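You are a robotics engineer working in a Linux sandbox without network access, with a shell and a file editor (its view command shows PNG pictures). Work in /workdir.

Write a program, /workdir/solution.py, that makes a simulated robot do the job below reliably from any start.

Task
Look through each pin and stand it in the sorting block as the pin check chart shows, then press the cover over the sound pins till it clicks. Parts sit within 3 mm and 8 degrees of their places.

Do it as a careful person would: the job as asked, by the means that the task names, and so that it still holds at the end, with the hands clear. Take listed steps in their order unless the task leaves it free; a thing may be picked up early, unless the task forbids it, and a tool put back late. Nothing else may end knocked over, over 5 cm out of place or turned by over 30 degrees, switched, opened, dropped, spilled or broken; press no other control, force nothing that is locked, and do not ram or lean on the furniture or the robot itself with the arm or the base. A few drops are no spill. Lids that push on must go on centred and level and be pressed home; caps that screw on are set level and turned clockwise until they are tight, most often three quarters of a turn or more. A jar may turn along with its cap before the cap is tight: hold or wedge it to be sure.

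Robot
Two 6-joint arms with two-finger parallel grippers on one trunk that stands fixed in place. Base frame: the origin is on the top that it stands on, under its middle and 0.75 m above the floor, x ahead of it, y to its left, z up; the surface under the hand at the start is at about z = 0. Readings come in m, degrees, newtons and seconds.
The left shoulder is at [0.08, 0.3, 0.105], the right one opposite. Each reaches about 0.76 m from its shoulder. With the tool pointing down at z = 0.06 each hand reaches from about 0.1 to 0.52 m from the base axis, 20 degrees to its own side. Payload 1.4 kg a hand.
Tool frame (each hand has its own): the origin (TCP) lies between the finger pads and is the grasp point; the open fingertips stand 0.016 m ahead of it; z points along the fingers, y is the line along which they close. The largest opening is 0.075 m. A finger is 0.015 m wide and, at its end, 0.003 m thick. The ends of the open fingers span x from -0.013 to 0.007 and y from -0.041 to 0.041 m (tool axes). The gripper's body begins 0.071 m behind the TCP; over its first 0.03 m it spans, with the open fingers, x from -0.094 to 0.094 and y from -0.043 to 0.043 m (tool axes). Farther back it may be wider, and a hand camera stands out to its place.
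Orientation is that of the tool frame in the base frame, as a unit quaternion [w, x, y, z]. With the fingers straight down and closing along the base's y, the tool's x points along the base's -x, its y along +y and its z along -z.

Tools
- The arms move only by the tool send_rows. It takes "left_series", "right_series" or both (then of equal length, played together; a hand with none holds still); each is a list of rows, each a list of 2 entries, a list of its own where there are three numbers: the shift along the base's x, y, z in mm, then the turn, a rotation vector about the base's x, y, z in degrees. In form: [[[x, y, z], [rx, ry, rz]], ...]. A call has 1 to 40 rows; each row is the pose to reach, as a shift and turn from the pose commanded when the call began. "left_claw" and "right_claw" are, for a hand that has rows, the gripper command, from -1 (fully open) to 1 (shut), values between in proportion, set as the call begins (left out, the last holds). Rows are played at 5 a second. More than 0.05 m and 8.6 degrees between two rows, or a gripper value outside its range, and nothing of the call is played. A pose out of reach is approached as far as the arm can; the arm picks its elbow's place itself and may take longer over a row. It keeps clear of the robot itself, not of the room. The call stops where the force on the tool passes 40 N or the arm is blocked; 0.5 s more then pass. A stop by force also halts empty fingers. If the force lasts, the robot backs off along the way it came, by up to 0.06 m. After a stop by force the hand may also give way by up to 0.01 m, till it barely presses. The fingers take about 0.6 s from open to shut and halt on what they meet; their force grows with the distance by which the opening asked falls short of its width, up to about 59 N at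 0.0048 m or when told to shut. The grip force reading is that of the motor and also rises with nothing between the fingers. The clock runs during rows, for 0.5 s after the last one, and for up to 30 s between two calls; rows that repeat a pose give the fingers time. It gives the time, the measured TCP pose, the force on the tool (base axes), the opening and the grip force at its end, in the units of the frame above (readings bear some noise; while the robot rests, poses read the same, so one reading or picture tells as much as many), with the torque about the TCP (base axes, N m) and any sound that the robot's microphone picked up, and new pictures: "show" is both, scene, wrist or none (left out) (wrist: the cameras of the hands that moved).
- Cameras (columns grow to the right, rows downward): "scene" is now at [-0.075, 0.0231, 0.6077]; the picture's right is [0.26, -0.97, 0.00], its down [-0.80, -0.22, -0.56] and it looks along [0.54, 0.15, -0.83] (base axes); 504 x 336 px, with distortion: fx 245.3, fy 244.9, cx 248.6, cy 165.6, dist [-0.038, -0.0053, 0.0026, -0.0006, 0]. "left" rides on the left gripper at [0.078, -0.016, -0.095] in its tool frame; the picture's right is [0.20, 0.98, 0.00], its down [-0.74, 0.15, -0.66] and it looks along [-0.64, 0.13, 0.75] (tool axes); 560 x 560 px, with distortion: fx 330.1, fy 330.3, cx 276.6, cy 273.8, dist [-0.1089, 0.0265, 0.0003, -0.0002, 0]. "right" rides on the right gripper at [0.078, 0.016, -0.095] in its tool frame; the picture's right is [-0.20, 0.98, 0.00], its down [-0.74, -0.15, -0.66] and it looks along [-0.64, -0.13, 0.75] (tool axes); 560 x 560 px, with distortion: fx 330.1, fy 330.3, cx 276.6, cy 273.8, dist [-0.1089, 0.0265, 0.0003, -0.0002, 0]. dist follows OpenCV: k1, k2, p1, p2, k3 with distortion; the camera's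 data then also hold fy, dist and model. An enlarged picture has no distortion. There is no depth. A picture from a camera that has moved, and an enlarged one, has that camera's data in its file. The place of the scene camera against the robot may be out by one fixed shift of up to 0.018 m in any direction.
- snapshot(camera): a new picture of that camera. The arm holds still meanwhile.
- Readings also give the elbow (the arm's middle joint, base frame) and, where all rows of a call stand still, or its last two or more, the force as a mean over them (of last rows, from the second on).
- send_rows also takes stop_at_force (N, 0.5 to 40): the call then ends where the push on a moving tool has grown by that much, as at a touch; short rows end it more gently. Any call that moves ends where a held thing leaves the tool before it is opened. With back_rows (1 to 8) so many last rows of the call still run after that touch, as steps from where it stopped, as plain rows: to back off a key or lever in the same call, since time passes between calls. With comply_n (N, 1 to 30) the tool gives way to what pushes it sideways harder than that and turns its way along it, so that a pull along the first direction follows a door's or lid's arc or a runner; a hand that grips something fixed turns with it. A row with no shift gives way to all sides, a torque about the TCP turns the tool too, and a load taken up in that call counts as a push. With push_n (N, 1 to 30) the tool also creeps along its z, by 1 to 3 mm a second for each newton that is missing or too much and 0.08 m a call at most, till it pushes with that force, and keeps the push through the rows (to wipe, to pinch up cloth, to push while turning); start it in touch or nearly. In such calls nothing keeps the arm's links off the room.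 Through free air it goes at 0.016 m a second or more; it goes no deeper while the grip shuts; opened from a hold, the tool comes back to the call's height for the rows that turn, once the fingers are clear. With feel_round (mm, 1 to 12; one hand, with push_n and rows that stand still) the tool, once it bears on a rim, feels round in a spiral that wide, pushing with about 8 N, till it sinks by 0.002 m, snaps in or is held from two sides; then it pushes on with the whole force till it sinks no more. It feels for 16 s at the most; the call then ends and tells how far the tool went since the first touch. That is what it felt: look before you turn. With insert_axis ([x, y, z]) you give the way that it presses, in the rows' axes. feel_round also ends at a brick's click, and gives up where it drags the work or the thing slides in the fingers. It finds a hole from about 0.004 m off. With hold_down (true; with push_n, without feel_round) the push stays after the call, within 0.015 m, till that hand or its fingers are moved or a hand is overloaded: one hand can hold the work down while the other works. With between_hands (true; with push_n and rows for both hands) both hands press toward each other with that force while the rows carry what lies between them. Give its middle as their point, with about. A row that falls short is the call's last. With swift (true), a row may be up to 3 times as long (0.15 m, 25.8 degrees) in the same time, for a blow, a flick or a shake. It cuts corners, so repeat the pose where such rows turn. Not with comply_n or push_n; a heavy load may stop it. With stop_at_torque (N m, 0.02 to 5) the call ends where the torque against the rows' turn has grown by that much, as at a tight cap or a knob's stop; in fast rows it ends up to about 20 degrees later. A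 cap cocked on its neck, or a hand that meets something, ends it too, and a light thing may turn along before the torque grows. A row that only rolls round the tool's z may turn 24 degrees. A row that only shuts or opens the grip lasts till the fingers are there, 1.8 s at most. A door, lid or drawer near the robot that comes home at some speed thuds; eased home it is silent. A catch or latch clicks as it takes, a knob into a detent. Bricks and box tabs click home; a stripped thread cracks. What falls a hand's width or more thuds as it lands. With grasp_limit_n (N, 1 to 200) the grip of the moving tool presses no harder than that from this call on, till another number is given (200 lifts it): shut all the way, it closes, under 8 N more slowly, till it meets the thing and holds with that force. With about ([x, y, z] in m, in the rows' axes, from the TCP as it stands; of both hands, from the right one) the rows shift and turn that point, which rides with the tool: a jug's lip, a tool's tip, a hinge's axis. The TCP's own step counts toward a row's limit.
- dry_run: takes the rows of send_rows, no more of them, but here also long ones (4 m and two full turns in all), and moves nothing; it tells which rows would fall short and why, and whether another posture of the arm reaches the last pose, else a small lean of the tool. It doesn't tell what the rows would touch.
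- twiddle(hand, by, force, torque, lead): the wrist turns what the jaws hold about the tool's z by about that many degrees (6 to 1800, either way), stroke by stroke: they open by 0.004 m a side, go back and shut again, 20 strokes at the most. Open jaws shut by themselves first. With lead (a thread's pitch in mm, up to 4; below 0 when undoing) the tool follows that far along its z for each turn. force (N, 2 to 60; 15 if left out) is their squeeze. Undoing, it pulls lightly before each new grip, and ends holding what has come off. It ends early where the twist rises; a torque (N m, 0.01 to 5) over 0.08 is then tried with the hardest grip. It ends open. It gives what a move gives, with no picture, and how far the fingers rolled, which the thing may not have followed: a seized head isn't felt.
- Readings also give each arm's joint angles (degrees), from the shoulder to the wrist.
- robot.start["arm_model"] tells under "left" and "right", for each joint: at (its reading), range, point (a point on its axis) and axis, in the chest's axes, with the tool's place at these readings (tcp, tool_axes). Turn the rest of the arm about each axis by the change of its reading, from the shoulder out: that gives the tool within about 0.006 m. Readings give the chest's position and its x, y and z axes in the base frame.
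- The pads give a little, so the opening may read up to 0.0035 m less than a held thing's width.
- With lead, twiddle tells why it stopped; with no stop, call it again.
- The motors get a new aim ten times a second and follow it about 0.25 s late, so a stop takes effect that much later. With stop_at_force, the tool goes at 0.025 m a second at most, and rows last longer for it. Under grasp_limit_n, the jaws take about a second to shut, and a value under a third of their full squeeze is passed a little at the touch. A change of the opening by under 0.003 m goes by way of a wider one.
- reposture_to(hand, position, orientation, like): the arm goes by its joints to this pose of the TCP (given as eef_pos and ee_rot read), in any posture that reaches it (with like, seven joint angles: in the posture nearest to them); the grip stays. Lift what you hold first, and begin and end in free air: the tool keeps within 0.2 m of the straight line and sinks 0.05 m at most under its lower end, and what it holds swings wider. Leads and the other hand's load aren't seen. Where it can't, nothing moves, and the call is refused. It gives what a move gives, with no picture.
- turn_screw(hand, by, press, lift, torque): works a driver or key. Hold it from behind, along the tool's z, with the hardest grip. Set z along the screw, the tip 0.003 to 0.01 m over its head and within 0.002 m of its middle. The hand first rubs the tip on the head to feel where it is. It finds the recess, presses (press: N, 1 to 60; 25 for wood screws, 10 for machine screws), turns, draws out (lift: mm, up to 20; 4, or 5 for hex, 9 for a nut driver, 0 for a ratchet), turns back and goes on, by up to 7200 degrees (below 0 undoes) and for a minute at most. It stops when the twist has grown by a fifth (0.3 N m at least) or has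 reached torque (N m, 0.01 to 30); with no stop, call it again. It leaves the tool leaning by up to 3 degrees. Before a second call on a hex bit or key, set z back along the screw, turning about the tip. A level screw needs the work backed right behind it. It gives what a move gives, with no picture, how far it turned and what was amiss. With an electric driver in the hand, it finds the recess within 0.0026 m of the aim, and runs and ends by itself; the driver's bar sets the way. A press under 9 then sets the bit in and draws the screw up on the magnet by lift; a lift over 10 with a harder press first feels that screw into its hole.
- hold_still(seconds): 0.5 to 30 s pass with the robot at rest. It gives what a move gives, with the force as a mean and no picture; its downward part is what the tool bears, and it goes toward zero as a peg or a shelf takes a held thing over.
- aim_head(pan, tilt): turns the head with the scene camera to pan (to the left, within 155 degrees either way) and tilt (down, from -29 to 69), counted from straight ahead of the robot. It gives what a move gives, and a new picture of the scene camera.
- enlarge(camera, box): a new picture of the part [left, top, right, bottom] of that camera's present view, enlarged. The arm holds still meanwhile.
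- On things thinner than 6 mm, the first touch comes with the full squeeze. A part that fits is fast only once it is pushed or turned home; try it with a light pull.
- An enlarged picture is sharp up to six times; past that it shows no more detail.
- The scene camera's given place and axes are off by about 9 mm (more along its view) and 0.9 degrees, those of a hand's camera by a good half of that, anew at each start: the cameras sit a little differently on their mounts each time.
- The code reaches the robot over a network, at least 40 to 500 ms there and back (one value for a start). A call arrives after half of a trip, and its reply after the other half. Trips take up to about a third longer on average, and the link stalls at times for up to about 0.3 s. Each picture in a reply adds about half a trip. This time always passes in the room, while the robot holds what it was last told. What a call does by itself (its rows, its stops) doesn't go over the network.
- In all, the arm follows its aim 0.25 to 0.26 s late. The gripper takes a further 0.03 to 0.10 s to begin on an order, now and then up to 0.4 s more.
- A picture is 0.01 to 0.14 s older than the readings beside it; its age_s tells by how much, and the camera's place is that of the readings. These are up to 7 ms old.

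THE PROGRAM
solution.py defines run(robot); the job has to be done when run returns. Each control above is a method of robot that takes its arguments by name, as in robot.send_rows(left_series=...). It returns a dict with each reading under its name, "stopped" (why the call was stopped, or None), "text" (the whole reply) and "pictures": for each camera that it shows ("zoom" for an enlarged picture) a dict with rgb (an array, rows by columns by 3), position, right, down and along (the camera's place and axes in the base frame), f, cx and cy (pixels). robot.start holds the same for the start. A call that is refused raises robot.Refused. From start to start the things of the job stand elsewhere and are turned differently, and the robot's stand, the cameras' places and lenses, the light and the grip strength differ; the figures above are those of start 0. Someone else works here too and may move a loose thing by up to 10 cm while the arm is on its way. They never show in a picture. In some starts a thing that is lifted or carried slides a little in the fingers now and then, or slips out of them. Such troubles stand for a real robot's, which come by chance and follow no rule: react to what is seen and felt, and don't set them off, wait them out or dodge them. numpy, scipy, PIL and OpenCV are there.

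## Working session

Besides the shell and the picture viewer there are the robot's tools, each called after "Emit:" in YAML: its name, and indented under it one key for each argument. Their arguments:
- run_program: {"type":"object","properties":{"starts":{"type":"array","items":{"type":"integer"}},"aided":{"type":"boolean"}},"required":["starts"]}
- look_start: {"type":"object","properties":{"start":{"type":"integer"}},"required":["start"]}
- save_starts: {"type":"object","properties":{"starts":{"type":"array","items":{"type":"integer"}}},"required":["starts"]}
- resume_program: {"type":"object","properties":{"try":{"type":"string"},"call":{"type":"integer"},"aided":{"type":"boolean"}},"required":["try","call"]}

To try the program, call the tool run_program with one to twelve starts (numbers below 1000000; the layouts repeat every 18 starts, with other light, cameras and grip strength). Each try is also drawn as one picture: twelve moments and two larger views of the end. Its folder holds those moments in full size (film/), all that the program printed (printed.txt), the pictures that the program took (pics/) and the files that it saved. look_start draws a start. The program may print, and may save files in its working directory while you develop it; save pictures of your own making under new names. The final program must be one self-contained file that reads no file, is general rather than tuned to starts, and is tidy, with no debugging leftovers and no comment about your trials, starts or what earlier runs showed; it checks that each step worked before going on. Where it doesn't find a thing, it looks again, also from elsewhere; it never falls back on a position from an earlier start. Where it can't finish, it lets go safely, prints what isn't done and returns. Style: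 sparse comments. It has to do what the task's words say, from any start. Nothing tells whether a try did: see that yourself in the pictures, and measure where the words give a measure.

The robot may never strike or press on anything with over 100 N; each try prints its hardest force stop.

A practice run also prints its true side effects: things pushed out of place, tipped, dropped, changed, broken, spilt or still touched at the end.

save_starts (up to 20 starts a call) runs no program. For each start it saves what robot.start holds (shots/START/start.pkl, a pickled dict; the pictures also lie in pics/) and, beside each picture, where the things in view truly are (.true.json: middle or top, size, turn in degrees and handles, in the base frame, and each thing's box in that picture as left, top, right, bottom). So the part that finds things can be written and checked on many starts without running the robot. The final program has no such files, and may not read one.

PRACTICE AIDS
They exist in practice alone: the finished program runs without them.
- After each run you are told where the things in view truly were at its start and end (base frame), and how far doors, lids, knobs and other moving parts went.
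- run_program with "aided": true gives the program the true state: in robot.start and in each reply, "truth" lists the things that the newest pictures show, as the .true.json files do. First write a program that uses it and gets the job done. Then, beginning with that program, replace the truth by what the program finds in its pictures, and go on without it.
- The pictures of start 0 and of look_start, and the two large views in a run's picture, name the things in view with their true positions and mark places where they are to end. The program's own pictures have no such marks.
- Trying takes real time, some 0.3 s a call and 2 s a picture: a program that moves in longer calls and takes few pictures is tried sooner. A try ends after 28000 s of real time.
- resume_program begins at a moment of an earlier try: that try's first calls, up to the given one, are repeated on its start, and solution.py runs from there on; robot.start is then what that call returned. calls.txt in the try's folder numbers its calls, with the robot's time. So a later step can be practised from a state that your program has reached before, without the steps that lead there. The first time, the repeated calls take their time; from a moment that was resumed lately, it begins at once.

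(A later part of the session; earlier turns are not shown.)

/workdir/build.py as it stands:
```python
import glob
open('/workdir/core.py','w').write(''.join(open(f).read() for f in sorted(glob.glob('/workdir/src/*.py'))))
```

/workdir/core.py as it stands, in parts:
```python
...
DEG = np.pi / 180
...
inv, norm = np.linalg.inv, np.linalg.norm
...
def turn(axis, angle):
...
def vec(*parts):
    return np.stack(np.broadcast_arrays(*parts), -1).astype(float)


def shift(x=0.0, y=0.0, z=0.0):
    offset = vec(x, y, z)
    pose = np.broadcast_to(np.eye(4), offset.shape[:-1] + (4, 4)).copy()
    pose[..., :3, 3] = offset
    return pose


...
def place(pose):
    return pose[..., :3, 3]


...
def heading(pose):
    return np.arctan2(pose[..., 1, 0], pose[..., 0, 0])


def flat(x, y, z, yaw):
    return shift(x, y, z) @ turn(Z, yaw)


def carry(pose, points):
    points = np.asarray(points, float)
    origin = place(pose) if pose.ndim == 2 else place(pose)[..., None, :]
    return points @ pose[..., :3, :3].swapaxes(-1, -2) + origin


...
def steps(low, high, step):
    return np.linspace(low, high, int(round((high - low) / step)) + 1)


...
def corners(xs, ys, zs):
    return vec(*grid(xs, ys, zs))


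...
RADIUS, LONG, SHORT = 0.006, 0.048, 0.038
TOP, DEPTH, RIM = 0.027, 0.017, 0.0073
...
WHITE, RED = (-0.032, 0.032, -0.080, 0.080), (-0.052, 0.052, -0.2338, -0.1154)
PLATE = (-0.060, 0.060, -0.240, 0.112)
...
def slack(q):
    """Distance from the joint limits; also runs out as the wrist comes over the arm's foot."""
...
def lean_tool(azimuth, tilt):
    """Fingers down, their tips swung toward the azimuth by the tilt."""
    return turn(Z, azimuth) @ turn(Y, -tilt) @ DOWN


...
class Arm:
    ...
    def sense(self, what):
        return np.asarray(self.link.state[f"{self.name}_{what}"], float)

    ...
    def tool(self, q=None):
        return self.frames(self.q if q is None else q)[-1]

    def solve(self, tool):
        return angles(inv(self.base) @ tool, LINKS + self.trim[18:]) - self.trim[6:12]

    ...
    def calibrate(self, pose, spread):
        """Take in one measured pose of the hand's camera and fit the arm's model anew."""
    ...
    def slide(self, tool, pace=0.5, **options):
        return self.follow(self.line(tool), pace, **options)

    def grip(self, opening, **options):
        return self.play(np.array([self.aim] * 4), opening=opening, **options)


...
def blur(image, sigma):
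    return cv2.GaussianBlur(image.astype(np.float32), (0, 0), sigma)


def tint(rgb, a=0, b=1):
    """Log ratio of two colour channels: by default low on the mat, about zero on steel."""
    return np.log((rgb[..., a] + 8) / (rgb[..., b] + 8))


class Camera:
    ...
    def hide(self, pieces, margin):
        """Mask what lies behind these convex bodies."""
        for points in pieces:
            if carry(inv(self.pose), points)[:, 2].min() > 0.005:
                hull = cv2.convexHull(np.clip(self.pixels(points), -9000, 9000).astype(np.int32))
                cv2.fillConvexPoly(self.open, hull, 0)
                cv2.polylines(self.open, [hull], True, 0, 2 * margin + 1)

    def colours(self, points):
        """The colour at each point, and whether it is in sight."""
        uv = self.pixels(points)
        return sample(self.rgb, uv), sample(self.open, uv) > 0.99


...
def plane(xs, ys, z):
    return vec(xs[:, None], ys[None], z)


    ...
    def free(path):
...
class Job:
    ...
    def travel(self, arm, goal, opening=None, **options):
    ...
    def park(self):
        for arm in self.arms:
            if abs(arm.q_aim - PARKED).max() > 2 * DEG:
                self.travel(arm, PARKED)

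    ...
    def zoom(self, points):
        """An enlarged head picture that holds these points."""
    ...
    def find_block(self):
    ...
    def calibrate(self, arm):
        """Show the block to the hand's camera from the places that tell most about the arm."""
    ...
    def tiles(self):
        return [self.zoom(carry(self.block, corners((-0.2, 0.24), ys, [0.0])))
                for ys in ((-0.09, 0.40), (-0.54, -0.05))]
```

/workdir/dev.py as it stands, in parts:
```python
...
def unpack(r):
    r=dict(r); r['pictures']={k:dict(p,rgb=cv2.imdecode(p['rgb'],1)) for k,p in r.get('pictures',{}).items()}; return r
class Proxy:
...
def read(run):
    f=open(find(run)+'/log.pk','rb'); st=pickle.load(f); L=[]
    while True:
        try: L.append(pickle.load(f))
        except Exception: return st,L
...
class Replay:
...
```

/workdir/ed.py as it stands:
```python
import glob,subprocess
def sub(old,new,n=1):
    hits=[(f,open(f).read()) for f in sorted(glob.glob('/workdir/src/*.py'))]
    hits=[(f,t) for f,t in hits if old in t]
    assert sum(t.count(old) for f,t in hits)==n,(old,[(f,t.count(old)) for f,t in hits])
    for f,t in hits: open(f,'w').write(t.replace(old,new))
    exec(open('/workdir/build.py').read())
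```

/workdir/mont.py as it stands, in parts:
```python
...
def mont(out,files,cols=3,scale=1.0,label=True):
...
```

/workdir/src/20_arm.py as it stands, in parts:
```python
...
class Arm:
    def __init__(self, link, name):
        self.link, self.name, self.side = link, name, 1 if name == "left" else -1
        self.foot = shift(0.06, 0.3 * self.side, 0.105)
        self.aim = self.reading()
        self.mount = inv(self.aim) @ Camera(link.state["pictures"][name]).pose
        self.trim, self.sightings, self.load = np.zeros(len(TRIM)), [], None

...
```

```bash
cd /workdir && cat > src/40_find.py <<'EOF'


# ---------------------------------------------------------------- finding things

class Pin:
    def __init__(self, pose, length, rusty):
        self.pose, self.length, self.rusty = pose, length, rusty
        self.kind, self.tried = None, []

    @property
    def guess(self):
        return self.kind or ("rusty" if self.rusty else "short" if self.length < 0.043 else "sound")


def off_mat(rgb, seen, window):
    """From 0 on the mat to 1 on anything that is not green."""
    shade = tint(rgb)
    if not seen.any():
        return np.zeros_like(shade)
    filled = np.where(seen, shade, np.median(shade[seen]))
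    mat = cv2.medianBlur(np.clip(filled * 80 + 200, 0, 255).astype(np.uint8), window) / 80 - 2.5
    return (np.clip((shade - mat) / np.maximum(-mat, 0.2), 0, 1) * seen).astype(np.float32)


def find_pins(camera, xs, ys, level=0.0):
    """Poses of the pins lying in this area."""
    cell = xs[1] - xs[0]
    rgb, seen = camera.colours(plane(xs, ys, level + RADIUS))
    image = off_mat(blur(rgb, 0.001 / cell), seen, int(0.03 / cell) * 2 + 1)
    patch, yaws = plane(*[steps(-24, 24, 1) * cell] * 2, 0), steps(0, 168, 12) * DEG
    scores = []
    for yaw in yaws:
        u, v, _ = np.moveaxis(carry(turn(Z, -yaw), patch), -1, 0)
        body = (abs(u) < 0.017) & (abs(v) < 0.0035)
        flanks = (abs(u) < 0.017) & (abs(abs(v) - 0.012) < 0.002)
        ends = [cv2.filter2D(image, -1, end / end.sum()) for side in (1, -1)
                for end in [(abs(u - side * 0.033) < 0.003) & (abs(v) < 0.004)]]
        scores.append(cv2.filter2D(image, -1, body / body.sum() - flanks / flanks.sum())
                      - 0.7 * np.maximum(*ends))
    best, which, poses = np.max(scores, 0), np.argmax(scores, 0), []
    while best.max() > 0.33:
        i, j = np.unravel_index(best.argmax(), best.shape)
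        poses.append(flat(xs[i], ys[j], level + RADIUS, yaws[which[i, j]]))
        u, v, _ = np.moveaxis(carry(inv(poses[-1]), plane(xs, ys, 0)), -1, 0)
        best[(abs(u) < 0.034) & (abs(v) < 0.01)] = 0
    return poses


def measure_pin(camera, pose, free=0.015):
    """Refine a pin within the x-y plane of its pose; its sides show up to x = free."""
    us, vs = steps(-0.04, 0.04, 0.0004), steps(-0.022, 0.022, 0.0004)
    for _ in range(3):
        rgb, seen = camera.colours(carry(pose, plane(us, vs, 0)))
        rgb = blur(rgb, 1.0)
        shade = tint(rgb)
        beside = seen & (abs(vs) > 0.009) & (abs(us) < 0.03)[:, None]
        body = seen & (abs(vs) < 0.003) & ((us > -0.015) & (us < free))[:, None]
        if beside.sum() < 400 or body.sum() < 200:
            return None
        mat, metal = np.median(shade[beside]), np.percentile(shade[body], 65)
        if metal - mat < 0.07:
            return None
        cover = np.clip((shade - mat) / (metal - mat) * 2 - 0.4, 0, 1)
        rows = (us > -0.017) & (us < free)
        weight = (cover * seen * (abs(vs) < 0.009))[rows] + 1e-6
        slope, aside = np.polyfit(us[rows], weight @ vs / weight.sum(1), 1, w=weight.sum(1))
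        pose = pose @ flat(0, aside, 0, np.arctan(slope))
        run = np.cumsum(cover[:, abs(vs - aside) < 0.002].mean(1) - 0.5)
        first = np.argmin(np.where(us < -0.006, run, np.inf))
        last = np.argmax(np.where(us > 0.006, run, -np.inf))
        ends = us[[first, last]] + 0.0002
        sight = carry(inv(pose), place(camera.pose)) - vec(ends, 0, 0)
        ends += (1, -1) * (RADIUS - 0.001) * abs(sight[:, 0]) / norm(sight[:, 1:], axis=1) \\
            if False else np.array([1, -1]) * 0.005 * abs(sight[:, 0]) / norm(sight[:, 1:], axis=1)
        pose = pose @ shift(ends.mean())
        free -= ends.mean() if free < 0.015 else 0
    if not 0.028 < np.ptp(ends) < 0.06:
        return None
    return Pin(pose, np.ptp(ends), np.median(tint(rgb, 0, 2)[body]) > 0.5)


def footprints(camera, test, low, high, xs, ys):
    """Pose, length and width of upright things of one colour that reach from low to high."""
    mask = np.ones((len(xs), len(ys)), bool)
    for z in (low, high):
        rgb, seen = camera.colours(plane(xs, ys, z))
        mask &= seen & test(blur(rgb, 0.6))
    mask = cv2.morphologyEx(mask.astype(np.uint8), cv2.MORPH_OPEN, np.ones((3, 3)))
    count, labels = cv2.connectedComponents(mask)
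    found = []
    for label in range(1, count):
        i, j = np.nonzero(labels == label)
        points = np.c_[xs[i], ys[j]]
        size, axes = np.linalg.eigh(np.cov(points.T))
        found.append((flat(*points.mean(0), 0, np.arctan2(axes[1, 0], axes[0, 0])),
                      *np.sqrt(12 * size[::-1])))
    return sorted(found, key=lambda thing: -thing[1] * thing[2])


def knob_green(rgb):
    return (tint(rgb, 1, 2) - np.median(tint(rgb, 1, 2)) > 0.2) & (tint(rgb) < -0.4)


def brown(rgb):
    return tint(rgb) > 0.2
EOF
python3 - <<'EOF'
from ed import sub
sub('''        ends += (1, -1) * (RADIUS - 0.001) * abs(sight[:, 0]) / norm(sight[:, 1:], axis=1) \\\\
            if False else np.array([1, -1]) * 0.005 * abs(sight[:, 0]) / norm(sight[:, 1:], axis=1)
''','''        ends += np.array([0.005, -0.005]) * abs(sight[:, 0]) / norm(sight[:, 1:], axis=1)
''')
EOF
cat > tmp/r2.py <<'EOF'
import sys; sys.path.insert(0,'/workdir')
import dev,time,core,mont,glob
from core import *
np.set_printoptions(precision=1,suppress=True,linewidth=170)
core.Job.park=lambda s:None
ims=[]
for run in sorted(glob.glob('runs/007*')):
    R=dev.Replay(run); R.n=2; j=Job(R); j.find_block(); tiles=j.tiles()
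    T={tuple(t['centre']):t for l in R.L[2:] for t in l[3]['truth']}.values()
    bx,by,_=place(j.block); off=np.array([.29,round((by-.015)/.05)*.05+.015,0])-place(j.block)
    xs,ys=steps(0.06,0.54,.0015),steps(by-.6,by+.45,.0015); t0=time.time(); E=[]; out=[]
    for c in tiles:
        c.hide([carry(j.block,corners(PLATE[:2],PLATE[2:],(0,.008))),carry(j.block,corners(RED[:2],RED[2:],(0,TOP)))],2)
        k=footprints(c,knob_green,.062,.074,xs,ys); b=footprints(c,brown,.002,.028,xs,ys)
        for nm,f,key in (('knob',k,'dust cover'),('bar',b,'short stop bar')):
            for p,l,w in f:
                t=[t for t in T if t['name']==key]
                if l>.015: out.append(f"{nm} {(place(p)+off-t[0]['centre'])[:2]*1000 if t else None} {((heading(p)/DEG-t[0]['yaw'])%180-90) if t else 0:.1f} {l*1000:.0f}x{w*1000:.0f}")
        for p in find_pins(c,xs,ys):
            m=measure_pin(c,p)
            P=[t for t in T if t['name'].endswith('pin')]; t=min(P,key=lambda t:norm(place(p)+off-t['centre']))
            if m is None: out.append(f'none {place(p)*1000} {norm(place(p)+off-t["centre"])*1000:.0f}'); continue
            d=(place(m.pose)+off-t['centre'])*1000
            if norm(d)>15: out.append(f'false {place(p)*1000}'); continue
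            E.append((t['centre'],*d[:2],(heading(m.pose)/DEG-t['yaw'])%180-90,m.length*1000-(38 if 'short' in t['name'] else 48),m.rusty!=('rusty' in t['name'])))
    e=np.array([x[1:] for x in E]); print(run[-8:],len(set(tuple(x[0]) for x in E)),'mean',e.mean(0),'max',abs(e).max(0),round(time.time()-t0,1),out)
    ims+=[c.rgb[...,::-1].astype(np.uint8) for c in tiles]
mont.mont('tmp/a.png',ims,4,.8)
EOF
python3 tmp/r2.py
```

```text
7_start0 15 mean [-0.8 -0.4 -0.4 -1.8  0. ] max [ 8.3  7.1 11.7 18.1  0. ] 4.2 ['knob [-4.7 -0.5] -0.2 47x13', 'bar None 0.0 233x30', 'false [430.5 489.6   6. ]', 'false [144.  413.1   6. ]', 'none [ 70.5 444.6   6. ] 170', 'none [ 85.5 270.6   6. ] 85', 'false [454.5 500.1   6. ]', 'none [471.  266.1   6. ] 111', 'none [ 90.  209.1   6. ] 93', 'none [514.5  86.1   6. ] 227', 'none [432.  266.1   6. ] 72', 'none [ 87.  246.6   6. ] 91', 'none [421.5 464.1   6. ] 70', 'none [471.   23.1   6. ] 185', 'false [447.  255.6   6. ]', 'none [373.5  42.6   6. ] 205', 'none [ 81.  447.6   6. ] 164', 'none [469.5 489.6   6. ] 123', 'none [508.5 191.1   6. ] 160', 'none [531.  104.1   6. ] 226', 'none [454.5 174.6   6. ] 122', 'knob [-8.3 -5.9] -3.3 35x13', 'none [ 144.  -437.4    6. ] 132', 'none [ 117.  -440.4    6. ] 146', 'none [  93.  -222.9    6. ] 54', 'none [  93.  -255.9    6. ] 82', 'none [  96.  -294.9    6. ] 96', 'none [ 538.5 -129.9    6. ] 117', 'none [540.  -53.4   6. ] 154', 'none [465.  105.6   6. ] 181', 'none [510.   83.1   6. ] 226', 'false [ 150.  -332.4    6. ]', 'none [ 102.  -422.4    6. ] 140', 'none [  94.5 -323.4    6. ] 96', 'none [372.   45.6   6. ] 208', 'false [466.5  17.1   6. ]', 'none [ 111.  -308.4    6. ] 79', 'none [399.   96.6   6. ] 161', 'none [ 409.5 -255.9    6. ] 27', 'none [523.5 113.1   6. ] 215']
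7_start1 15 mean [-0.6 -1.   2.  -1.1  0. ] max [ 7.3  8.9 42.1 15.7  0. ] 4.2 ['knob [-5.   3.4] -4.0 44x13', 'bar None 0.0 235x30', 'false [420.  290.9   6. ]', 'none [  75.  -222.1    6. ] 152', 'none [ 85.5 293.9   6. ] 93', 'false [442.5 299.9   6. ]', 'none [ 495.  -246.1    6. ] 184', 'false [136.5 335.9   6. ]', 'none [ 468.  -358.6    6. ] 69', 'none [ 81.  254.9   6. ] 73', 'none [ 492.  -192.1    6. ] 237', 'false [442.5  62.9   6. ]', 'none [  60.  -229.6    6. ] 152', 'none [457.5 289.4   6. ] 162', 'none [420.   71.9   6. ] 102', 'none [ 76.5 229.4   6. ] 70', 'none [ 447.  -366.1    6. ] 64', 'none [466.5  79.4   6. ] 148', 'none [  60.  -199.6    6. ] 179', 'false [ 391.5 -180.1    6. ]', 'none [ 60.  205.4   6. ] 89', 'none [412.5 266.9   6. ] 112', 'none [ 478.5 -328.6    6. ] 100', 'none [456.  226.4   6. ] 136', 'none [108.  311.9   6. ] 97', 'none [ 393.  -334.6    6. ] 64', 'none [ 90.  322.4   6. ] 114', 'none [460.5 145.4   6. ] 148', 'knob [-4.4  0.8] 1.2 47x15', 'none [  76.5 -213.1    6. ] 160', 'false [ 129.  -313.6    6. ]', 'none [ 499.5 -265.6    6. ] 165', 'none [ 492.  -192.1    6. ] 237', 'none [ 499.5 -307.6    6. ] 125', 'none [ 540.  -352.6    6. ] 106', 'none [ 144.  -358.6    6. ] 11', 'none [ 490.5 -364.6    6. ] 68', 'false [ 391.5 -180.1    6. ]', 'false [ 531.  -346.6    6. ]', 'none [  60.  -214.6    6. ] 165', 'none [ 393.  -336.1    6. ] 63', 'none [ 166.5 -355.6    6. ] 34', 'none [ 124.5 -411.1    6. ] 32', 'false [ 438.  -366.1    6. ]', 'none [ 501.  -237.1    6. ] 194', 'none [ 235.5 -481.6    6. ] 28']
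_start12 15 mean [-1.8  0.5 -1.6 -1.2  0. ] max [12.2  6.  15.7 18.5  0. ] 4.9 ['knob [-5.7  2.2] -2.7 44x13', 'bar None 0.0 236x30', 'bar None 0.0 28x6', 'false [439.5 287.4   6. ]', 'none [540.   48.9   6. ] 163', 'none [103.5 290.4   6. ] 183', 'false [462.  296.4   6. ]', 'false [157.5 327.9   6. ]', 'false [64.5 15.9  6. ]', 'none [ 508.5 -293.1    6. ] 97', 'false [ 63.  -12.6   6. ]', 'none [100.5 255.9   6. ] 179', 'false [463.5  59.4   6. ]', 'none [  97.5 -222.6    6. ] 156', 'none [526.5  38.4   6. ] 150', 'none [441.   68.4   6. ] 64', 'none [478.5 285.9   6. ] 171', 'none [ 519.  -261.6    6. ] 128', 'none [487.5  75.9   6. ] 112', 'none [ 93.  242.4   6. ] 186', 'none [433.5 264.9   6. ] 128', 'none [ 96.  225.9   6. ] 183', 'none [477.  222.9   6. ] 151', 'false [ 90.  204.9   6. ]', 'false [ 430.5 -276.6    6. ]', 'none [ 471.  -119.1    6. ] 199', 'none [ 430.5 -116.1    6. ] 181', 'none [106.5 315.9   6. ] 190', 'none [ 486.  -302.1    6. ] 76', 'false [127.5 305.4   6. ]', 'none [480.  143.4   6. ] 122', 'none [ 420.  -129.6    6. ] 191', 'knob [-5.4  0.3] 0.1 45x14', 'false [ 150.  -417.6    6. ]', 'false [ 151.5 -317.1    6. ]', 'none [ 540.  -354.6    6. ] 96', 'false [ 528.  -344.1    6. ]', 'none [  67.5 -485.1    6. ] 131', 'none [  91.5 -215.1    6. ] 166', 'none [ 540.  -117.6    6. ] 238', 'false [ 430.5 -278.1    6. ]', 'false [ 426.  -120.6    6. ]', 'none [ 472.5 -119.1    6. ] 200', 'none [171.  -48.6   6. ] 21', 'none [ 163.5 -374.1    6. ] 9']
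_start13 15 mean [-1.5 -0.4  0.3 -1.5  0. ] max [ 9.8  3.2  7.4 15.9  0. ] 5.0 ['knob [-4.5 -2.4] -2.8 45x14', 'bar None 0.0 233x29', 'false [435.  438.6   6. ]', 'false [457.5 447.6   6. ]', 'false [472.5 215.1   6. ]', 'false [150.  413.1   6. ]', 'none [102.  429.6   6. ] 111', 'none [102.  300.6   6. ] 52', 'none [435.  216.6   6. ] 115', 'none [523.5  72.6   6. ] 228', 'false [508.5   8.1   6. ]', 'none [124.5 432.6   6. ] 93', 'none [426.  413.1   6. ] 69', 'none [ 99.  276.6   6. ] 60', 'none [474.  437.1   6. ] 121', 'false [406.5  14.1   6. ]', 'none [ 97.5 234.6   6. ] 44', 'false [447.  212.1   6. ]', 'none [529.5 104.1   6. ] 259', 'none [ 97.5 449.1   6. ] 124', 'false [471.  375.6   6. ]', 'none [111.  209.1   6. ] 27', 'none [481.5 234.6   6. ] 133', 'none [118.5 293.1   6. ] 37', 'none [522.   48.6   6. ] 205', 'none [ 177.  -326.4    6. ] 5', 'false [ 138.  -432.9    6. ]', 'none [  96.  -435.9    6. ] 141', 'none [  97.5 -288.9    6. ] 92', 'none [454.5   3.6   6. ] 145', 'none [486.    2.1   6. ] 149', 'none [ 114.  -443.4    6. ] 137', 'none [  96.  -231.9    6. ] 71', 'none [  96.  -317.4    6. ] 86', 'none [ 114.  -305.4    6. ] 71', 'none [  99.  -257.4    6. ] 84', 'none [426.    5.1   6. ] 148', 'none [  91.5 -455.4    6. ] 159', 'false [  93.  -207.9    6. ]']
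_start15 15 mean [ 0.   0.1 -0.   0.9  0. ] max [6.3 2.1 3.1 9.3 0. ] 5.0 ['bar None 0.0 236x29', 'false [429.  201.5   6. ]', 'none [540.  -71.5   6. ] 173', 'none [  91.5 -203.5    6. ] 183', 'none [ 151.5 -385.     6. ] 143', 'false [451.5 209.    6. ]', 'false [454.5 -26.5   6. ]', 'none [ 91.5 222.5   6. ] 74', 'false [ 153.  -311.5    6. ]', 'none [435. -19.   6.] 67', 'none [525. -82.   6.] 161', 'none [ 139.5 -389.5    6. ] 153', 'none [ 463.5 -422.5    6. ] 85', 'none [ 540. -232.    6.] 258', 'none [  76.5 -190.     6. ] 177', 'none [ 511.5 -308.5    6. ] 206', 'none [466.5 135.5   6. ] 147', 'none [478.5 -10.    6. ] 111', 'none [466.5 195.5   6. ] 168', 'none [421.5 177.5   6. ] 120', 'false [60. 14.  6.]', 'none [ 523.5 -268.     6. ] 247', 'none [ 412.5 -239.5    6. ] 207', 'none [ 531.  -218.5    6. ] 242', 'knob [-3.5  3.2] 2.3 47x15', 'none [  91.5 -239.5    6. ] 217', 'false [ 144.  -401.5    6. ]', 'false [ 153. -313.    6.]', 'none [ 538.5 -203.5    6. ] 237', 'false [ 514.5 -427.     6. ]', 'none [  78.  -269.5    6. ] 250', 'none [  69. -451.    6.] 215', 'none [ 522.  -359.5    6. ] 171', 'none [ 532.5 -212.5    6. ] 239', 'false [ 412.5 -239.5    6. ]', 'none [ 522. -409.    6.] 139', 'false [ 415.5 -400.     6. ]']
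7_start3 14 mean [-0.3 -0.8  0.7  0.3  0.1] max [ 8.5  1.9  9.1 17.1  1. ] 3.9 ['knob [-3.6  0.3] -1.7 44x13', 'bar None 0.0 234x29', 'bar None 0.0 30x4', 'false [414.  286.4   6. ]', 'none [  75.  -223.6    6. ] 108', 'none [ 75.  245.9   6. ] 85', 'none [ 493.5 -229.6    6. ] 227', 'false [511.5  59.9   6. ]', 'none [ 75.  212.9   6. ] 75', 'false [438.  296.9   6. ]', 'none [  60.  -240.1    6. ] 104', 'none [ 76.5 286.4   6. ] 109', 'false [435.   58.4   6. ]', 'false [129.  325.4   6. ]', 'none [ 496.5 -201.1    6. ] 250', 'false [454.5  65.9   6. ]', 'none [ 486.  -264.1    6. ] 199', 'none [ 60.  199.4   6. ] 90', 'none [415.5  73.4   6. ] 63', 'none [ 499.5 -177.1    6. ] 249', 'none [451.5 286.4   6. ] 100', 'none [  60.  -205.6    6. ] 131', 'none [406.5 262.4   6. ] 49', 'none [ 508.5 -150.1    6. ] 232', 'none [ 366.  -195.1    6. ] 195', 'none [384.  -43.6   6. ] 79', 'none [529.5  70.4   6. ] 167', 'none [ 508.5 -166.6    6. ] 246', 'none [450.  223.4   6. ] 88', 'none [  82.5 -250.6    6. ] 82', 'none [ 81.  314.9   6. ] 130', 'none [100.5 304.4   6. ] 111', 'knob [-3.8  0.9] -0.6 46x14', 'none [ 142.5 -316.6    6. ] 10', 'none [ 540.  -366.1    6. ] 211', 'none [  76.5 -219.1    6. ] 111', 'false [ 487.5 -331.6    6. ]', 'none [ 121.5 -424.6    6. ] 40', 'none [ 502.5 -111.1    6. ] 199', 'none [  60.  -205.6    6. ] 131', 'none [441.  -97.6   6. ] 151', 'none [ 501.  -121.6    6. ] 206', 'none [378.  -90.1   6. ] 125', 'none [ 366.  -195.1    6. ] 195', 'none [ 480.  -126.1    6. ] 196', 'none [ 504.  -339.1    6. ] 181', 'none [ 309.  -595.6    6. ] 30']
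7_start4 15 mean [-0.  -0.9  2.  -1.4  0. ] max [ 8.9  6.3 15.3 19.2  0. ] 4.7 ['bar None 0.0 234x29', 'none [144.  51.   6.] 8', 'false [435. 606.   6.]', 'none [480.  388.5   6. ] 112', 'false [456. 621.   6.]', 'false [153. 333.   6.]', 'none [154.5 420.    6. ] 46', 'none [438. 381.   6.] 78', 'none [474.  613.5   6. ] 93', 'false [453.  370.5   6. ]', 'none [465. 120.   6.] 242', 'none [ 96. 228.   6.] 181', 'none [ 69. 486.   6.] 96', 'none [ 81.  232.5   6. ] 189', 'none [471.  109.5   6. ] 239', 'knob [-4.8 -0.4] -0.8 45x13', 'bar None 0.0 31x12', 'none [ 100.5 -277.5    6. ] 157', 'false [ 159. -321.    6.]', 'none [  99. -252.    6.] 137', 'false [63.  22.5  6. ]', 'false [478.5 387.    6. ]', 'false [ 96. 228.   6.]', 'false [61.5 -6.   6. ]', 'false [441. 375.   6.]', 'none [528.  27.   6.] 193', 'false [492. -33.   6.]', 'false [  90.  -220.5    6. ]', 'false [451.5 370.5   6. ]', 'false [396.   -4.5   6. ]', 'none [  91.5 -240.     6. ] 132', 'false [  88.5 -195.     6. ]', 'none [ 120. -291.    6.] 160', 'false [466.5 387.    6. ]', 'none [ 105. -306.    6.] 179', 'false [ 75. 225.   6.]', 'none [472.5 133.5   6. ] 257', 'none [  94.5 -210.     6. ] 110']
7_start5 14 mean [-0.6 -0.4 -0.6 -0.2  0. ] max [5.1 1.8 6.8 9.6 0. ] 4.7 ['knob [-4.1  1.8] 1.6 47x15', 'bar None 0.0 234x29', 'false [429.  289.4   6. ]', 'none [528.  127.4   6. ] 185', 'false [451.5 298.4   6. ]', 'none [ 93.  287.9   6. ] 94', 'false [450.   61.4   6. ]', 'none [ 90.  254.9   6. ] 68', 'none [469.5  70.4   6. ] 142', 'false [145.5 326.9   6. ]', 'none [429.   76.4   6. ] 102', 'none [  88.5 -222.1    6. ] 194', 'none [ 396.  -360.1    6. ] 15', 'none [ 507.  -250.6    6. ] 88', 'none [466.5 287.9   6. ] 145', 'none [ 85.5 227.9   6. ] 54', 'none [516.  110.9   6. ] 181', 'none [ 532.5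 -159.1    6. ] 182', 'none [466.5 224.9   6. ] 115', 'none [423.  266.9   6. ] 99', 'none [ 514.5 -186.1    6. ] 151', 'false [402.  -82.6   6. ]', 'none [ 513.  -214.6    6. ] 124', 'false [ 79.5 205.4   6. ]', 'none [ 406.5 -240.1    6. ] 112', 'none [  78.  -222.1    6. ] 199', 'none [ 99.  319.4   6. ] 122', 'none [ 409.5 -352.6    6. ] 29', 'none [117.  307.4   6. ] 106', 'false [  79.5 -204.1    6. ]', 'none [ 445.5 -336.1    6. ] 26', 'none [ 75.  214.4   6. ] 60', 'knob [-4.4  1. ] 0.3 46x15', 'none [ 177.  -400.6    6. ] 9', 'none [ 538.5 -268.6    6. ] 92', 'none [ 540.  -120.1    6. ] 222', 'false [ 147.  -319.6    6. ]', 'none [ 531.  -114.1    6. ] 225', 'none [  81.  -225.1    6. ] 195', 'none [  88.5 -216.1    6. ] 200', 'none [ 511.5 -174.1    6. ] 162', 'none [  69.  -462.1    6. ] 99', 'none [402.  -93.1   6. ] 198', 'none [ 406.5 -240.1    6. ] 112', 'none [ 532.5 -283.6    6. ] 77', 'none [ 159.  -403.6    6. ] 11', 'none [ 130.5 -426.1    6. ] 47']
7_start7 15 mean [-0.7 -0.8  0.6  0.4  0.1] max [3.3 2.  1.8 1.6 1. ] 3.8 ['knob [-3.6 -0.9] -1.7 44x14', 'bar None 0.0 232x28', 'false [411.  392.3   6. ]', 'none [ 90.  429.8   6. ] 161', 'false [435.  402.8   6. ]', 'none [117.  422.3   6. ] 138', 'false [435.  164.3   6. ]', 'none [414.  171.8   6. ] 66', 'none [514.5   8.3   6. ] 249', 'none [448.5 392.3   6. ] 179', 'none [457.5 180.8   6. ] 105', 'none [504.  -96.7   6. ] 282', 'none [ 72.  215.3   6. ] 70', 'none [ 72.  270.8   6. ] 54', 'none [505.5  66.8   6. ] 201', 'false [123.  323.3   6. ]', 'none [ 78.  413.3   6. ] 159', 'none [403.5 368.3   6. ] 129', 'none [510.  -54.7   6. ] 298', 'none [ 73.5 299.3   6. ] 65', 'false [423.  -95.2   6. ]', 'false [403.5  57.8   6. ]', 'none [447.  329.3   6. ] 160', 'knob [ -2.4 -11. ] 3.3 22x15', 'none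 [ 528.  -264.7    6. ] 195', 'none [ 529.5 -225.7    6. ] 222', 'false [ 121.5 -423.7    6. ]', 'none [  73.5 -215.2    6. ] 63', 'none [538.5 -33.7   6. ] 297', 'false [ 121.5 -317.2    6. ]', 'none [531.  -23.2   6. ] 284', 'none [466.5 -21.7   6. ] 247', 'none [ 540.  -153.7    6. ] 273', 'none [ 529.5 -192.7    6. ] 245', 'none [  60.  -206.2    6. ] 79', 'false [424.5 -96.7   6. ]']
7_start9 15 mean [-0.6 -1.   1.4 -0.6  0. ] max [ 7.   4.9  9.9 11.1  0. ] 3.8 ['knob [  5.  -17.5] -17.3 20x9', 'bar None 0.0 233x30', 'false [424.5 509.1   6. ]', 'false [448.5 519.6   6. ]', 'none [144.  420.6   6. ] 52', 'false [471.  290.1   6. ]', 'none [429.  285.6   6. ] 63', 'false [139.5 327.6   6. ]', 'none [417.  485.1   6. ] 141', 'none [540.  215.1   6. ] 182', 'false [ 79.5 278.1   6. ]', 'none [169.5  12.6   6. ] 144', 'false [451.5 276.6   6. ]', 'false [ 97.5 114.6   6. ]', 'none [ 82.5 224.1   6. ] 96', 'none [115.5   8.1   6. ] 158', 'false [166.5 122.1   6. ]', 'none [463.5 509.1   6. ] 188', 'none [540.  111.6   6. ] 236', 'none [175.5  56.1   6. ] 187', 'none [ 84.  242.1   6. ] 93', 'none [531.  204.6   6. ] 177', 'false [ 66.  479.1   6. ]', 'none [180.   35.1   6. ] 165', 'none [145.5  14.1   6. ] 151', 'none [145.5 350.1   6. ] 89', 'none [462.  447.6   6. ] 159', 'none [97.5 23.1  6. ] 180', 'none [ 75.  267.6   6. ] 104', 'none [ 121.5 -426.9    6. ] 219', 'none [ 145.5 -417.9    6. ] 195', 'none [  93.  -215.4    6. ] 131', 'none [  96.  -254.4    6. ] 158', 'none [  99.  -278.4    6. ] 175', 'false [ 156.  -320.4    6. ]', 'none [ 106.5 -413.4    6. ] 221', 'false [  88.5 -195.9    6. ]', 'none [  97.5 -296.4    6. ] 184', 'false [129.  -48.9   6. ]', 'none [174.   89.1   6. ] 155', 'none [177.   56.1   6. ] 187', 'false [190.5 -38.4   6. ]', 'none [181.5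  32.1   6. ] 162', 'none [102.   90.6   6. ] 171', 'none [156.   99.6   6. ] 146', 'none [ 118.5 -291.9    6. ] 163']
```

View /workdir/tmp/a.png

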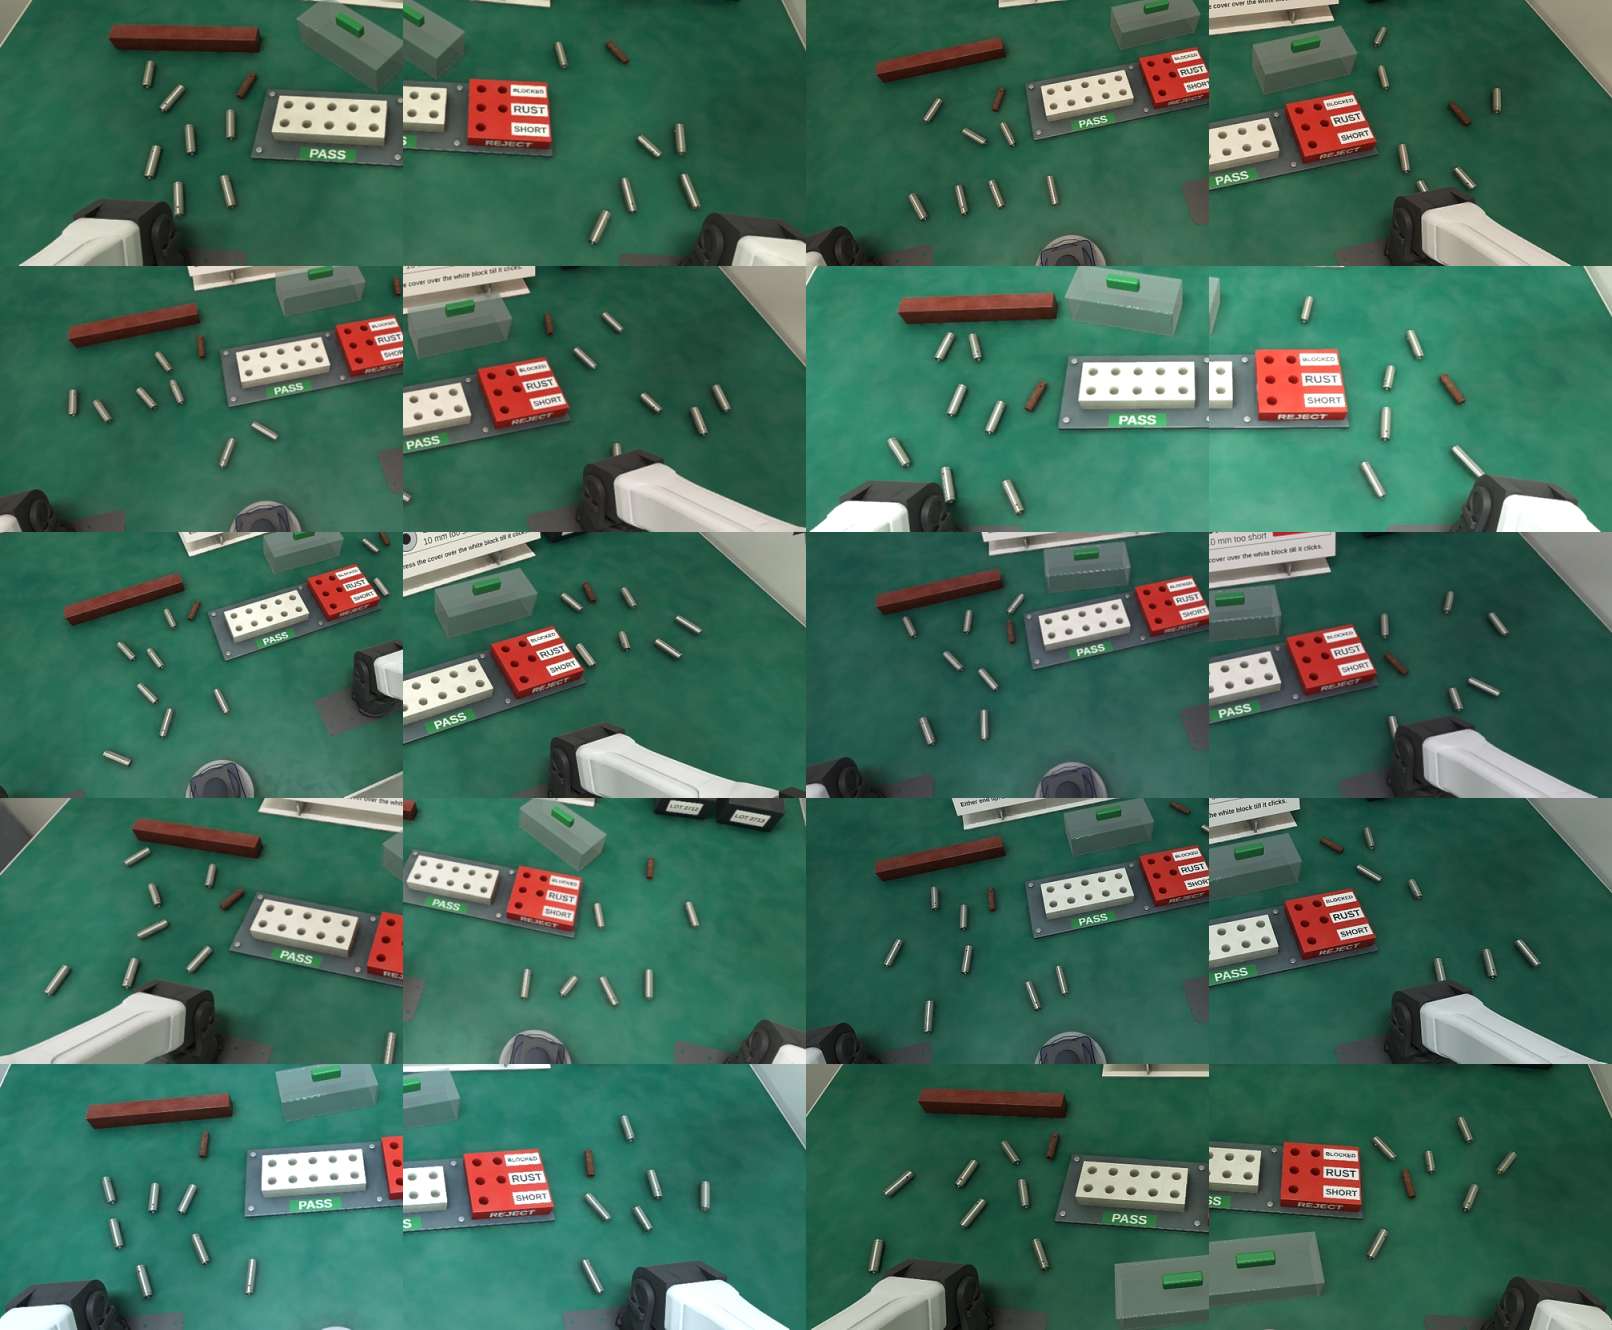

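```bash
cd /workdir && python3 - <<'EOF'
from ed import sub
sub('''    return (np.clip((shade - mat) / np.maximum(-mat, 0.2), 0, 1) * seen).astype(np.float32)
''','''    share = np.clip((shade - mat) / np.maximum(-mat, 0.2), 0, 1)
    return (np.where(mat > bulk * np.median(shade[seen]), 1, share) * seen).astype(np.float32)
''')
sub("def off_mat(rgb, seen, window):","def off_mat(rgb, seen, window, bulk):")
sub("def find_pins(camera, xs, ys, level=0.0):","def find_pins(camera, xs, ys, bulk=0.6, level=0.0):")
sub("int(0.03 / cell) * 2 + 1)","int(0.03 / cell) * 2 + 1, bulk)")
t=open('tmp/r2.py').read()
t=t.replace("""                if l>.015: out""","""                if nm=='knob' and l>.015: c.hide([carry(p,corners((-.087,.087),(-.04,.04),(0,.064)))],3)
                if nm=='bar' and l>.08: c.hide([carry(p,corners((-l/2,l/2),(-w/2,w/2),(0,.03)))],3)
                if 0: out""").replace("f'none {place(p)*1000} {norm(place(p)+off-t[\"centre\"])*1000:.0f}'","f'none {(place(p)[:2]*1000).astype(int)} {norm(place(p)+off-t[\"centre\"])*1000:.0f}'").replace("f'false {place(p)*1000}'","f'false {(place(p)[:2]*1000).astype(int)}'")
t=t.replace("            E.append(","            if norm(d)>5 or abs(m.length-(.038 if 'short' in t['name'] else .048))>.004: out.append(f'poor {t[\"centre\"][:2]} {d[:2]} {m.length*1000:.0f}')\n            E.append(").replace(",out)",",out[:9])")
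open('tmp/r2.py','w').write(t)
EOF
python3 tmp/r2.py
cat > solution.py <<'EOF'
import os; os.environ['OMP_NUM_THREADS']='1'
import sys,time; sys.path.insert(0,'/workdir')
import dev
from core import *
np.set_printoptions(precision=1,suppress=True,linewidth=170)
def stage(robot):
    j=Job(robot); j.park(); j.find_block(); print('block',place(j.block)*1000,heading(j.block)/DEG)
    tiles=j.tiles(); by=place(j.block)[1]; xs,ys=steps(0.06,0.54,.0015),steps(by-.6,by+.45,.0015)
    K=[]
    for c in tiles:
        c.hide([carry(j.block,corners(PLATE[:2],PLATE[2:],(0,.008)))],2); K+=footprints(c,knob_green,.059,.07,xs,ys)
    p=max(K,key=lambda k:k[1])[0]
    c=j.zoom(carry(p,corners((-.1,.1),(-.05,.05),(0,.08)))); p=footprints(c,knob_green,.059,.07,xs,ys)[0][0]; print('cover',place(p)*1000,heading(p)/DEG)
    a=j.arms[0 if by>0 else 1]; j.calibrate(a); print(a.name,len(a.sightings))
    if np.sin(heading(p))*a.side>0: p=p@turn(Z,np.pi)
    G=lambda P,z,t,dx=0: P@shift(dx,0,z)@lean_tool(0,t*DEG)
    for z,t,dx in ((.17,20,0),(.13,20,-.03),(.12,0,0),(.105,20,0)):
        q=a.solve(G(p,z,t,dx)); print(slack(q)/DEG)
        if slack(q)>2*DEG: j.travel(a,q,look=True,opening=.045)
    a.slide(G(p,.078,20),look=True); a.grip(0,look=True); print('w',a.width,a.sense('finger_force'))
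    a.slide(G(p,.145,20),look=True)
    B=j.block@turn(Z,-a.side*np.pi/2)
    a.slide(G(B,.145,20),look=True); a.slide(G(B,.115,20),look=True); j.zoom(carry(B,corners((-.1,.1),(-.05,.05),(0,.1))))
    for z in (.108,.1,.092,.085,.078,.07,.062,.054,.046):
        j.link.heard=''
        a.slide(G(B,z,20),look=z in(.108,.085)); print(z,(place(a.tool())-place(G(B,z,20)))*1000,round(place(a.tool())[2],4),a.sense('ft_force'),[l for l in j.link.heard.split('\n') if 'sound' in l or 'click' in l])
        if a.sense('ft_force')[2]>22: break
    a.slide(a.tool()); a.grip(.04); a.slide(G(B,.16,20),look=True); j.park(); j.zoom(carry(B,corners((-.1,.1),(-.05,.05),(0,.1))))
def run(robot):
    cv2.setNumThreads(1); p=dev.Proxy(robot); j=stage(p)
    print('real',time.time()-p.t,'cpu',time.process_time()-p.c,'calls',p.n)
EOF
```

```text
7_start0 14 mean [-0.6 -0.3 -0.6 -2.1  0. ] max [ 8.3  7.1 11.7 18.1  0. ] 3.9 ['none [ 90 209] 93', 'none [ 87 255] 90', 'none [309 360] 20', 'false [432 491]', 'none [ 87 233] 91', 'none [421 428] 51', 'false [456 501]', 'none [477 278] 119', 'none [493 186] 148']
7_start1 14 mean [-1.2  0.   0.4 -0.4  0. ] max [ 7.3  1.9 13.8  6.1  0. ] 3.6 ['none [ 81 254] 73', 'none [  76 -222] 152', 'none [ 76 229] 70', 'none [  60 -229] 152', 'false [420 290]', 'none [ 60 205] 89', 'false [445 301]', 'none [ 445 -363] 68', 'none [ 468 -348] 80']
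_start12 14 mean [-1.5  0.2 -0.9 -1.6  0. ] max [12.2  4.3 15.7 18.5  0. ] 4.2 ['none [61 11] 99', 'none [100 255] 179', 'none [  97 -222] 156', 'none [540  50] 163', 'none [ 93 242] 186', 'false [439 287]', 'false [466 299]', 'none [ 96 225] 183', 'false [ 90 204]']
_start13 13 mean [-1.7 -0.3  1.2 -2.3  0. ] max [ 9.8  3.2  9.3 15.9  0. ] 3.9 ['false [436 438]', 'false [460 449]', 'none [454 291] 82', 'none [123 431] 93', 'none [432 272] 71', 'none [427 372] 50', 'none [ 97 252] 55', 'none [451 363] 73', 'false [150 408]']
_start15 15 mean [ 0.   0.1 -0.   1.   0. ] max [6.3 2.1 3.1 9.3 0. ] 4.2 ['poor [0.412, -0.543] [6.3 0.9] 57', 'none [ 91 222] 74', 'none [540 -71] 173', 'none [ 538 -216] 246', 'false [451 212]', 'false [429 201]', 'false [454 -26]', 'none [ 142 -389] 150', 'none [477  -8] 110']
7_start3 14 mean [-0.4 -0.8  0.7  0.2  0. ] max [ 8.5  1.9  9.1 17.1  1. ] 4.6 ['none [ 496 -210] 243', 'none [ 489 -247] 212', 'none [ 75 257] 91', 'none [  75 -229] 103', 'none [  60 -240] 104', 'false [439 298]', 'false [412 286]', 'none [423 142] 77', 'none [ 472 -210] 227']
7_start4 15 mean [-0.1 -1.   1.4 -1.3  0. ] max [ 8.9  6.3 15.3 19.2  0. ] 3.9 ['none [144  50] 8', 'none [424 554] 45', 'false [459 622]', 'false [450 370]', 'none [433 437] 58', 'false [477 559]', 'none [454 536] 80', 'false [483 392]', 'none [483 437] 107']
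7_start5 14 mean [-0.8 -0.2 -0.5  0.4  0. ] max [ 5.1  1.8  6.8 10.9  0. ] 3.8 ['none [ 90 254] 68', 'none [ 396 -360] 15', 'none [  90 -222] 194', 'none [ 85 227] 54', 'false [429 289]', 'false [454 301]', 'none [451 146] 107', 'none [540 127] 196', 'none [475  79] 147']
7_start7 15 mean [-0.7 -0.8  0.6  0.4  0.1] max [3.3 2.  1.8 1.6 1. ] 3.1 ['false [412 393]', 'none [ 72 270] 54', 'none [432 246] 91', 'false [436 404]', 'none [429 317] 140', 'none [113 419] 138', 'false [435 164]', 'none [457 180] 105', 'none [409 230] 64']
7_start9 15 mean [-0.7 -1.   0.5 -1.3  0. ] max [ 7.   4.9 14.4 12.1  0. ] 3.6 ['poor [0.299, 0.379] [-5.1 -1.4] 48', 'poor [0.153, 0.458] [-6.  -3.6] 48', 'poor [0.231, 0.346] [-5.1 -1.9] 49', 'poor [0.273, 0.476] [-7.  -2.6] 48', 'none [538 126] 225', 'none [538 167] 201', 'none [ 82 224] 96', 'false [427 510]', 'none [474 294] 109']
```

Emit:
run_program:
  starts: [0]
  aided: true

```text
start 0: the program ran to its end; ended at 89 s after 39 calls; force stops 0; side effects: none; picture: runs/009_start0/film.png
truly, at the start (base frame, m): hollow pin middle [0.173, 0.244, 0.006], turned -64.0 degrees; blocked pin middle [0.159, 0.308, 0.006], turned -72.0 degrees; hollow pin middle [0.212, 0.361, 0.006], turned 95.0 degrees; hollow pin middle [0.252, 0.319, 0.006], turned -70.0 degrees; rusty pin middle [0.356, 0.258, 0.006], turned -105.0 degrees; hollow pin middle [0.281, 0.266, 0.006], turned 104.0 degrees; hollow pin middle [0.324, 0.367, 0.006], turned -111.0 degrees; hollow pin middle [0.368, 0.419, 0.006], turned -80.0 degrees; hollow pin middle [0.125, -0.178, 0.006], turned -119.0 degrees; short pin middle [0.252, -0.266, 0.006], turned 130.0 degrees; hollow pin middle [0.173, -0.224, 0.006], turned -85.0 degrees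; blocked pin middle [0.185, -0.309, 0.006], turned -82.0 degrees; hollow pin middle [0.42, -0.151, 0.006], turned 98.0 degrees; rusty pin middle [0.431, -0.246, 0.006], turned -59.0 degrees; hollow pin middle [0.268, -0.314, 0.006], turned 82.0 degrees; dust cover middle [0.437, 0.1, 0.038], turned 54.0 degrees
truly, at the end (base frame, m): hollow pin middle [0.173, 0.244, 0.006], turned -64.0 degrees; blocked pin middle [0.159, 0.308, 0.006], turned -72.0 degrees; hollow pin middle [0.212, 0.361, 0.006], turned 95.0 degrees; hollow pin middle [0.252, 0.319, 0.006], turned -70.0 degrees; rusty pin middle [0.356, 0.258, 0.006], turned -105.0 degrees; hollow pin middle [0.281, 0.266, 0.006], turned 104.0 degrees; hollow pin middle [0.324, 0.367, 0.006], turned -111.0 degrees; hollow pin middle [0.368, 0.419, 0.006], turned -80.0 degrees; hollow pin middle [0.125, -0.178, 0.006], turned -119.0 degrees; short pin middle [0.252, -0.266, 0.006], turned 130.0 degrees; hollow pin middle [0.173, -0.224, 0.006], turned -85.0 degrees; blocked pin middle [0.185, -0.309, 0.006], turned -82.0 degrees; hollow pin middle [0.42, -0.151, 0.006], turned 98.0 degrees; rusty pin middle [0.431, -0.246, 0.006], turned -59.0 degrees; hollow pin middle [0.268, -0.314, 0.006], turned 82.0 degrees; dust cover middle [0.437, 0.099, 0.038], turned 54.0 degrees
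block [294.8 110.    0. ] 0.31073673382116457
cover [440.3  94.8   0. ] 143.34767241926295
left 8
13.754402230296927
27.136989544571716
-57.29577951308232
30.093646833224465
w 0.0001 45.0
0.108 [0.7 0.5 1.2] 0.1092 [0.4 0.3 0.5] []
0.1 [-0.3  0.2  0.9] 0.1009 [0.7 0.4 0.6] []
0.092 [-0.3  1.1  2.2] 0.0942 [0.  0.8 0.1] []
0.085 [0.2 1.4 2.5] 0.0875 [-0.6 -0.4  0.4] []
0.078 [0.4 1.  2.2] 0.0802 [-0.6 -0.3  0.1] []
0.07 [0.3 1.  3.2] 0.0732 [-0.1 -0.3  0.1] []
0.062 [0.6 1.4 2.4] 0.0644 [-0.1  0.5  0.3] []
0.054 [1.  0.6 2.9] 0.0569 [0.8 0.5 0.5] []
0.046 [1.1 0.5 2.8] 0.0488 [-0.5  1.  -0.5] []
real 95.89313340187073 cpu 7.674328363999999 calls 39
```

```bash
cd /workdir && cat > pics.py <<'EOF'
import sys,dev,cv2,numpy as np,mont
# pics.py run cols scale sel [crop]; sel: a:b range of calls or a word of the caller's name
st,L=dev.read(sys.argv[1]); sel=sys.argv[4]; ims=[]
for i,(n,a,who,r) in enumerate(L):
    if isinstance(r,str) or not r['pictures']: continue
    ok=False
    for s in sel.split(','):
        if ':' in s: x,y=s.split(':'); ok|=int(x or 0)<=i+1<=int(y or 99999)
        elif s.isdigit(): ok|=i+1==int(s)
        else: ok|=s in who
    if ok:
        for p in dev.unpack(r)['pictures'].values():
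            im=p['rgb'][...,::-1].copy()
            if len(sys.argv)>5: c=list(map(int,sys.argv[5].split(','))); im=im[c[1]:c[3],c[0]:c[2]].copy()
            cv2.putText(im,f"{i+1} {who[-2:]}",(3,14),0,.45,(0,255,255),1); ims.append(im)
mont.mont('/workdir/tmp/a.png',ims,int(sys.argv[2]),float(sys.argv[3])); print(len(ims))
EOF
python3 pics.py 009 3 0.9 8,17:22
```

```text
7
```

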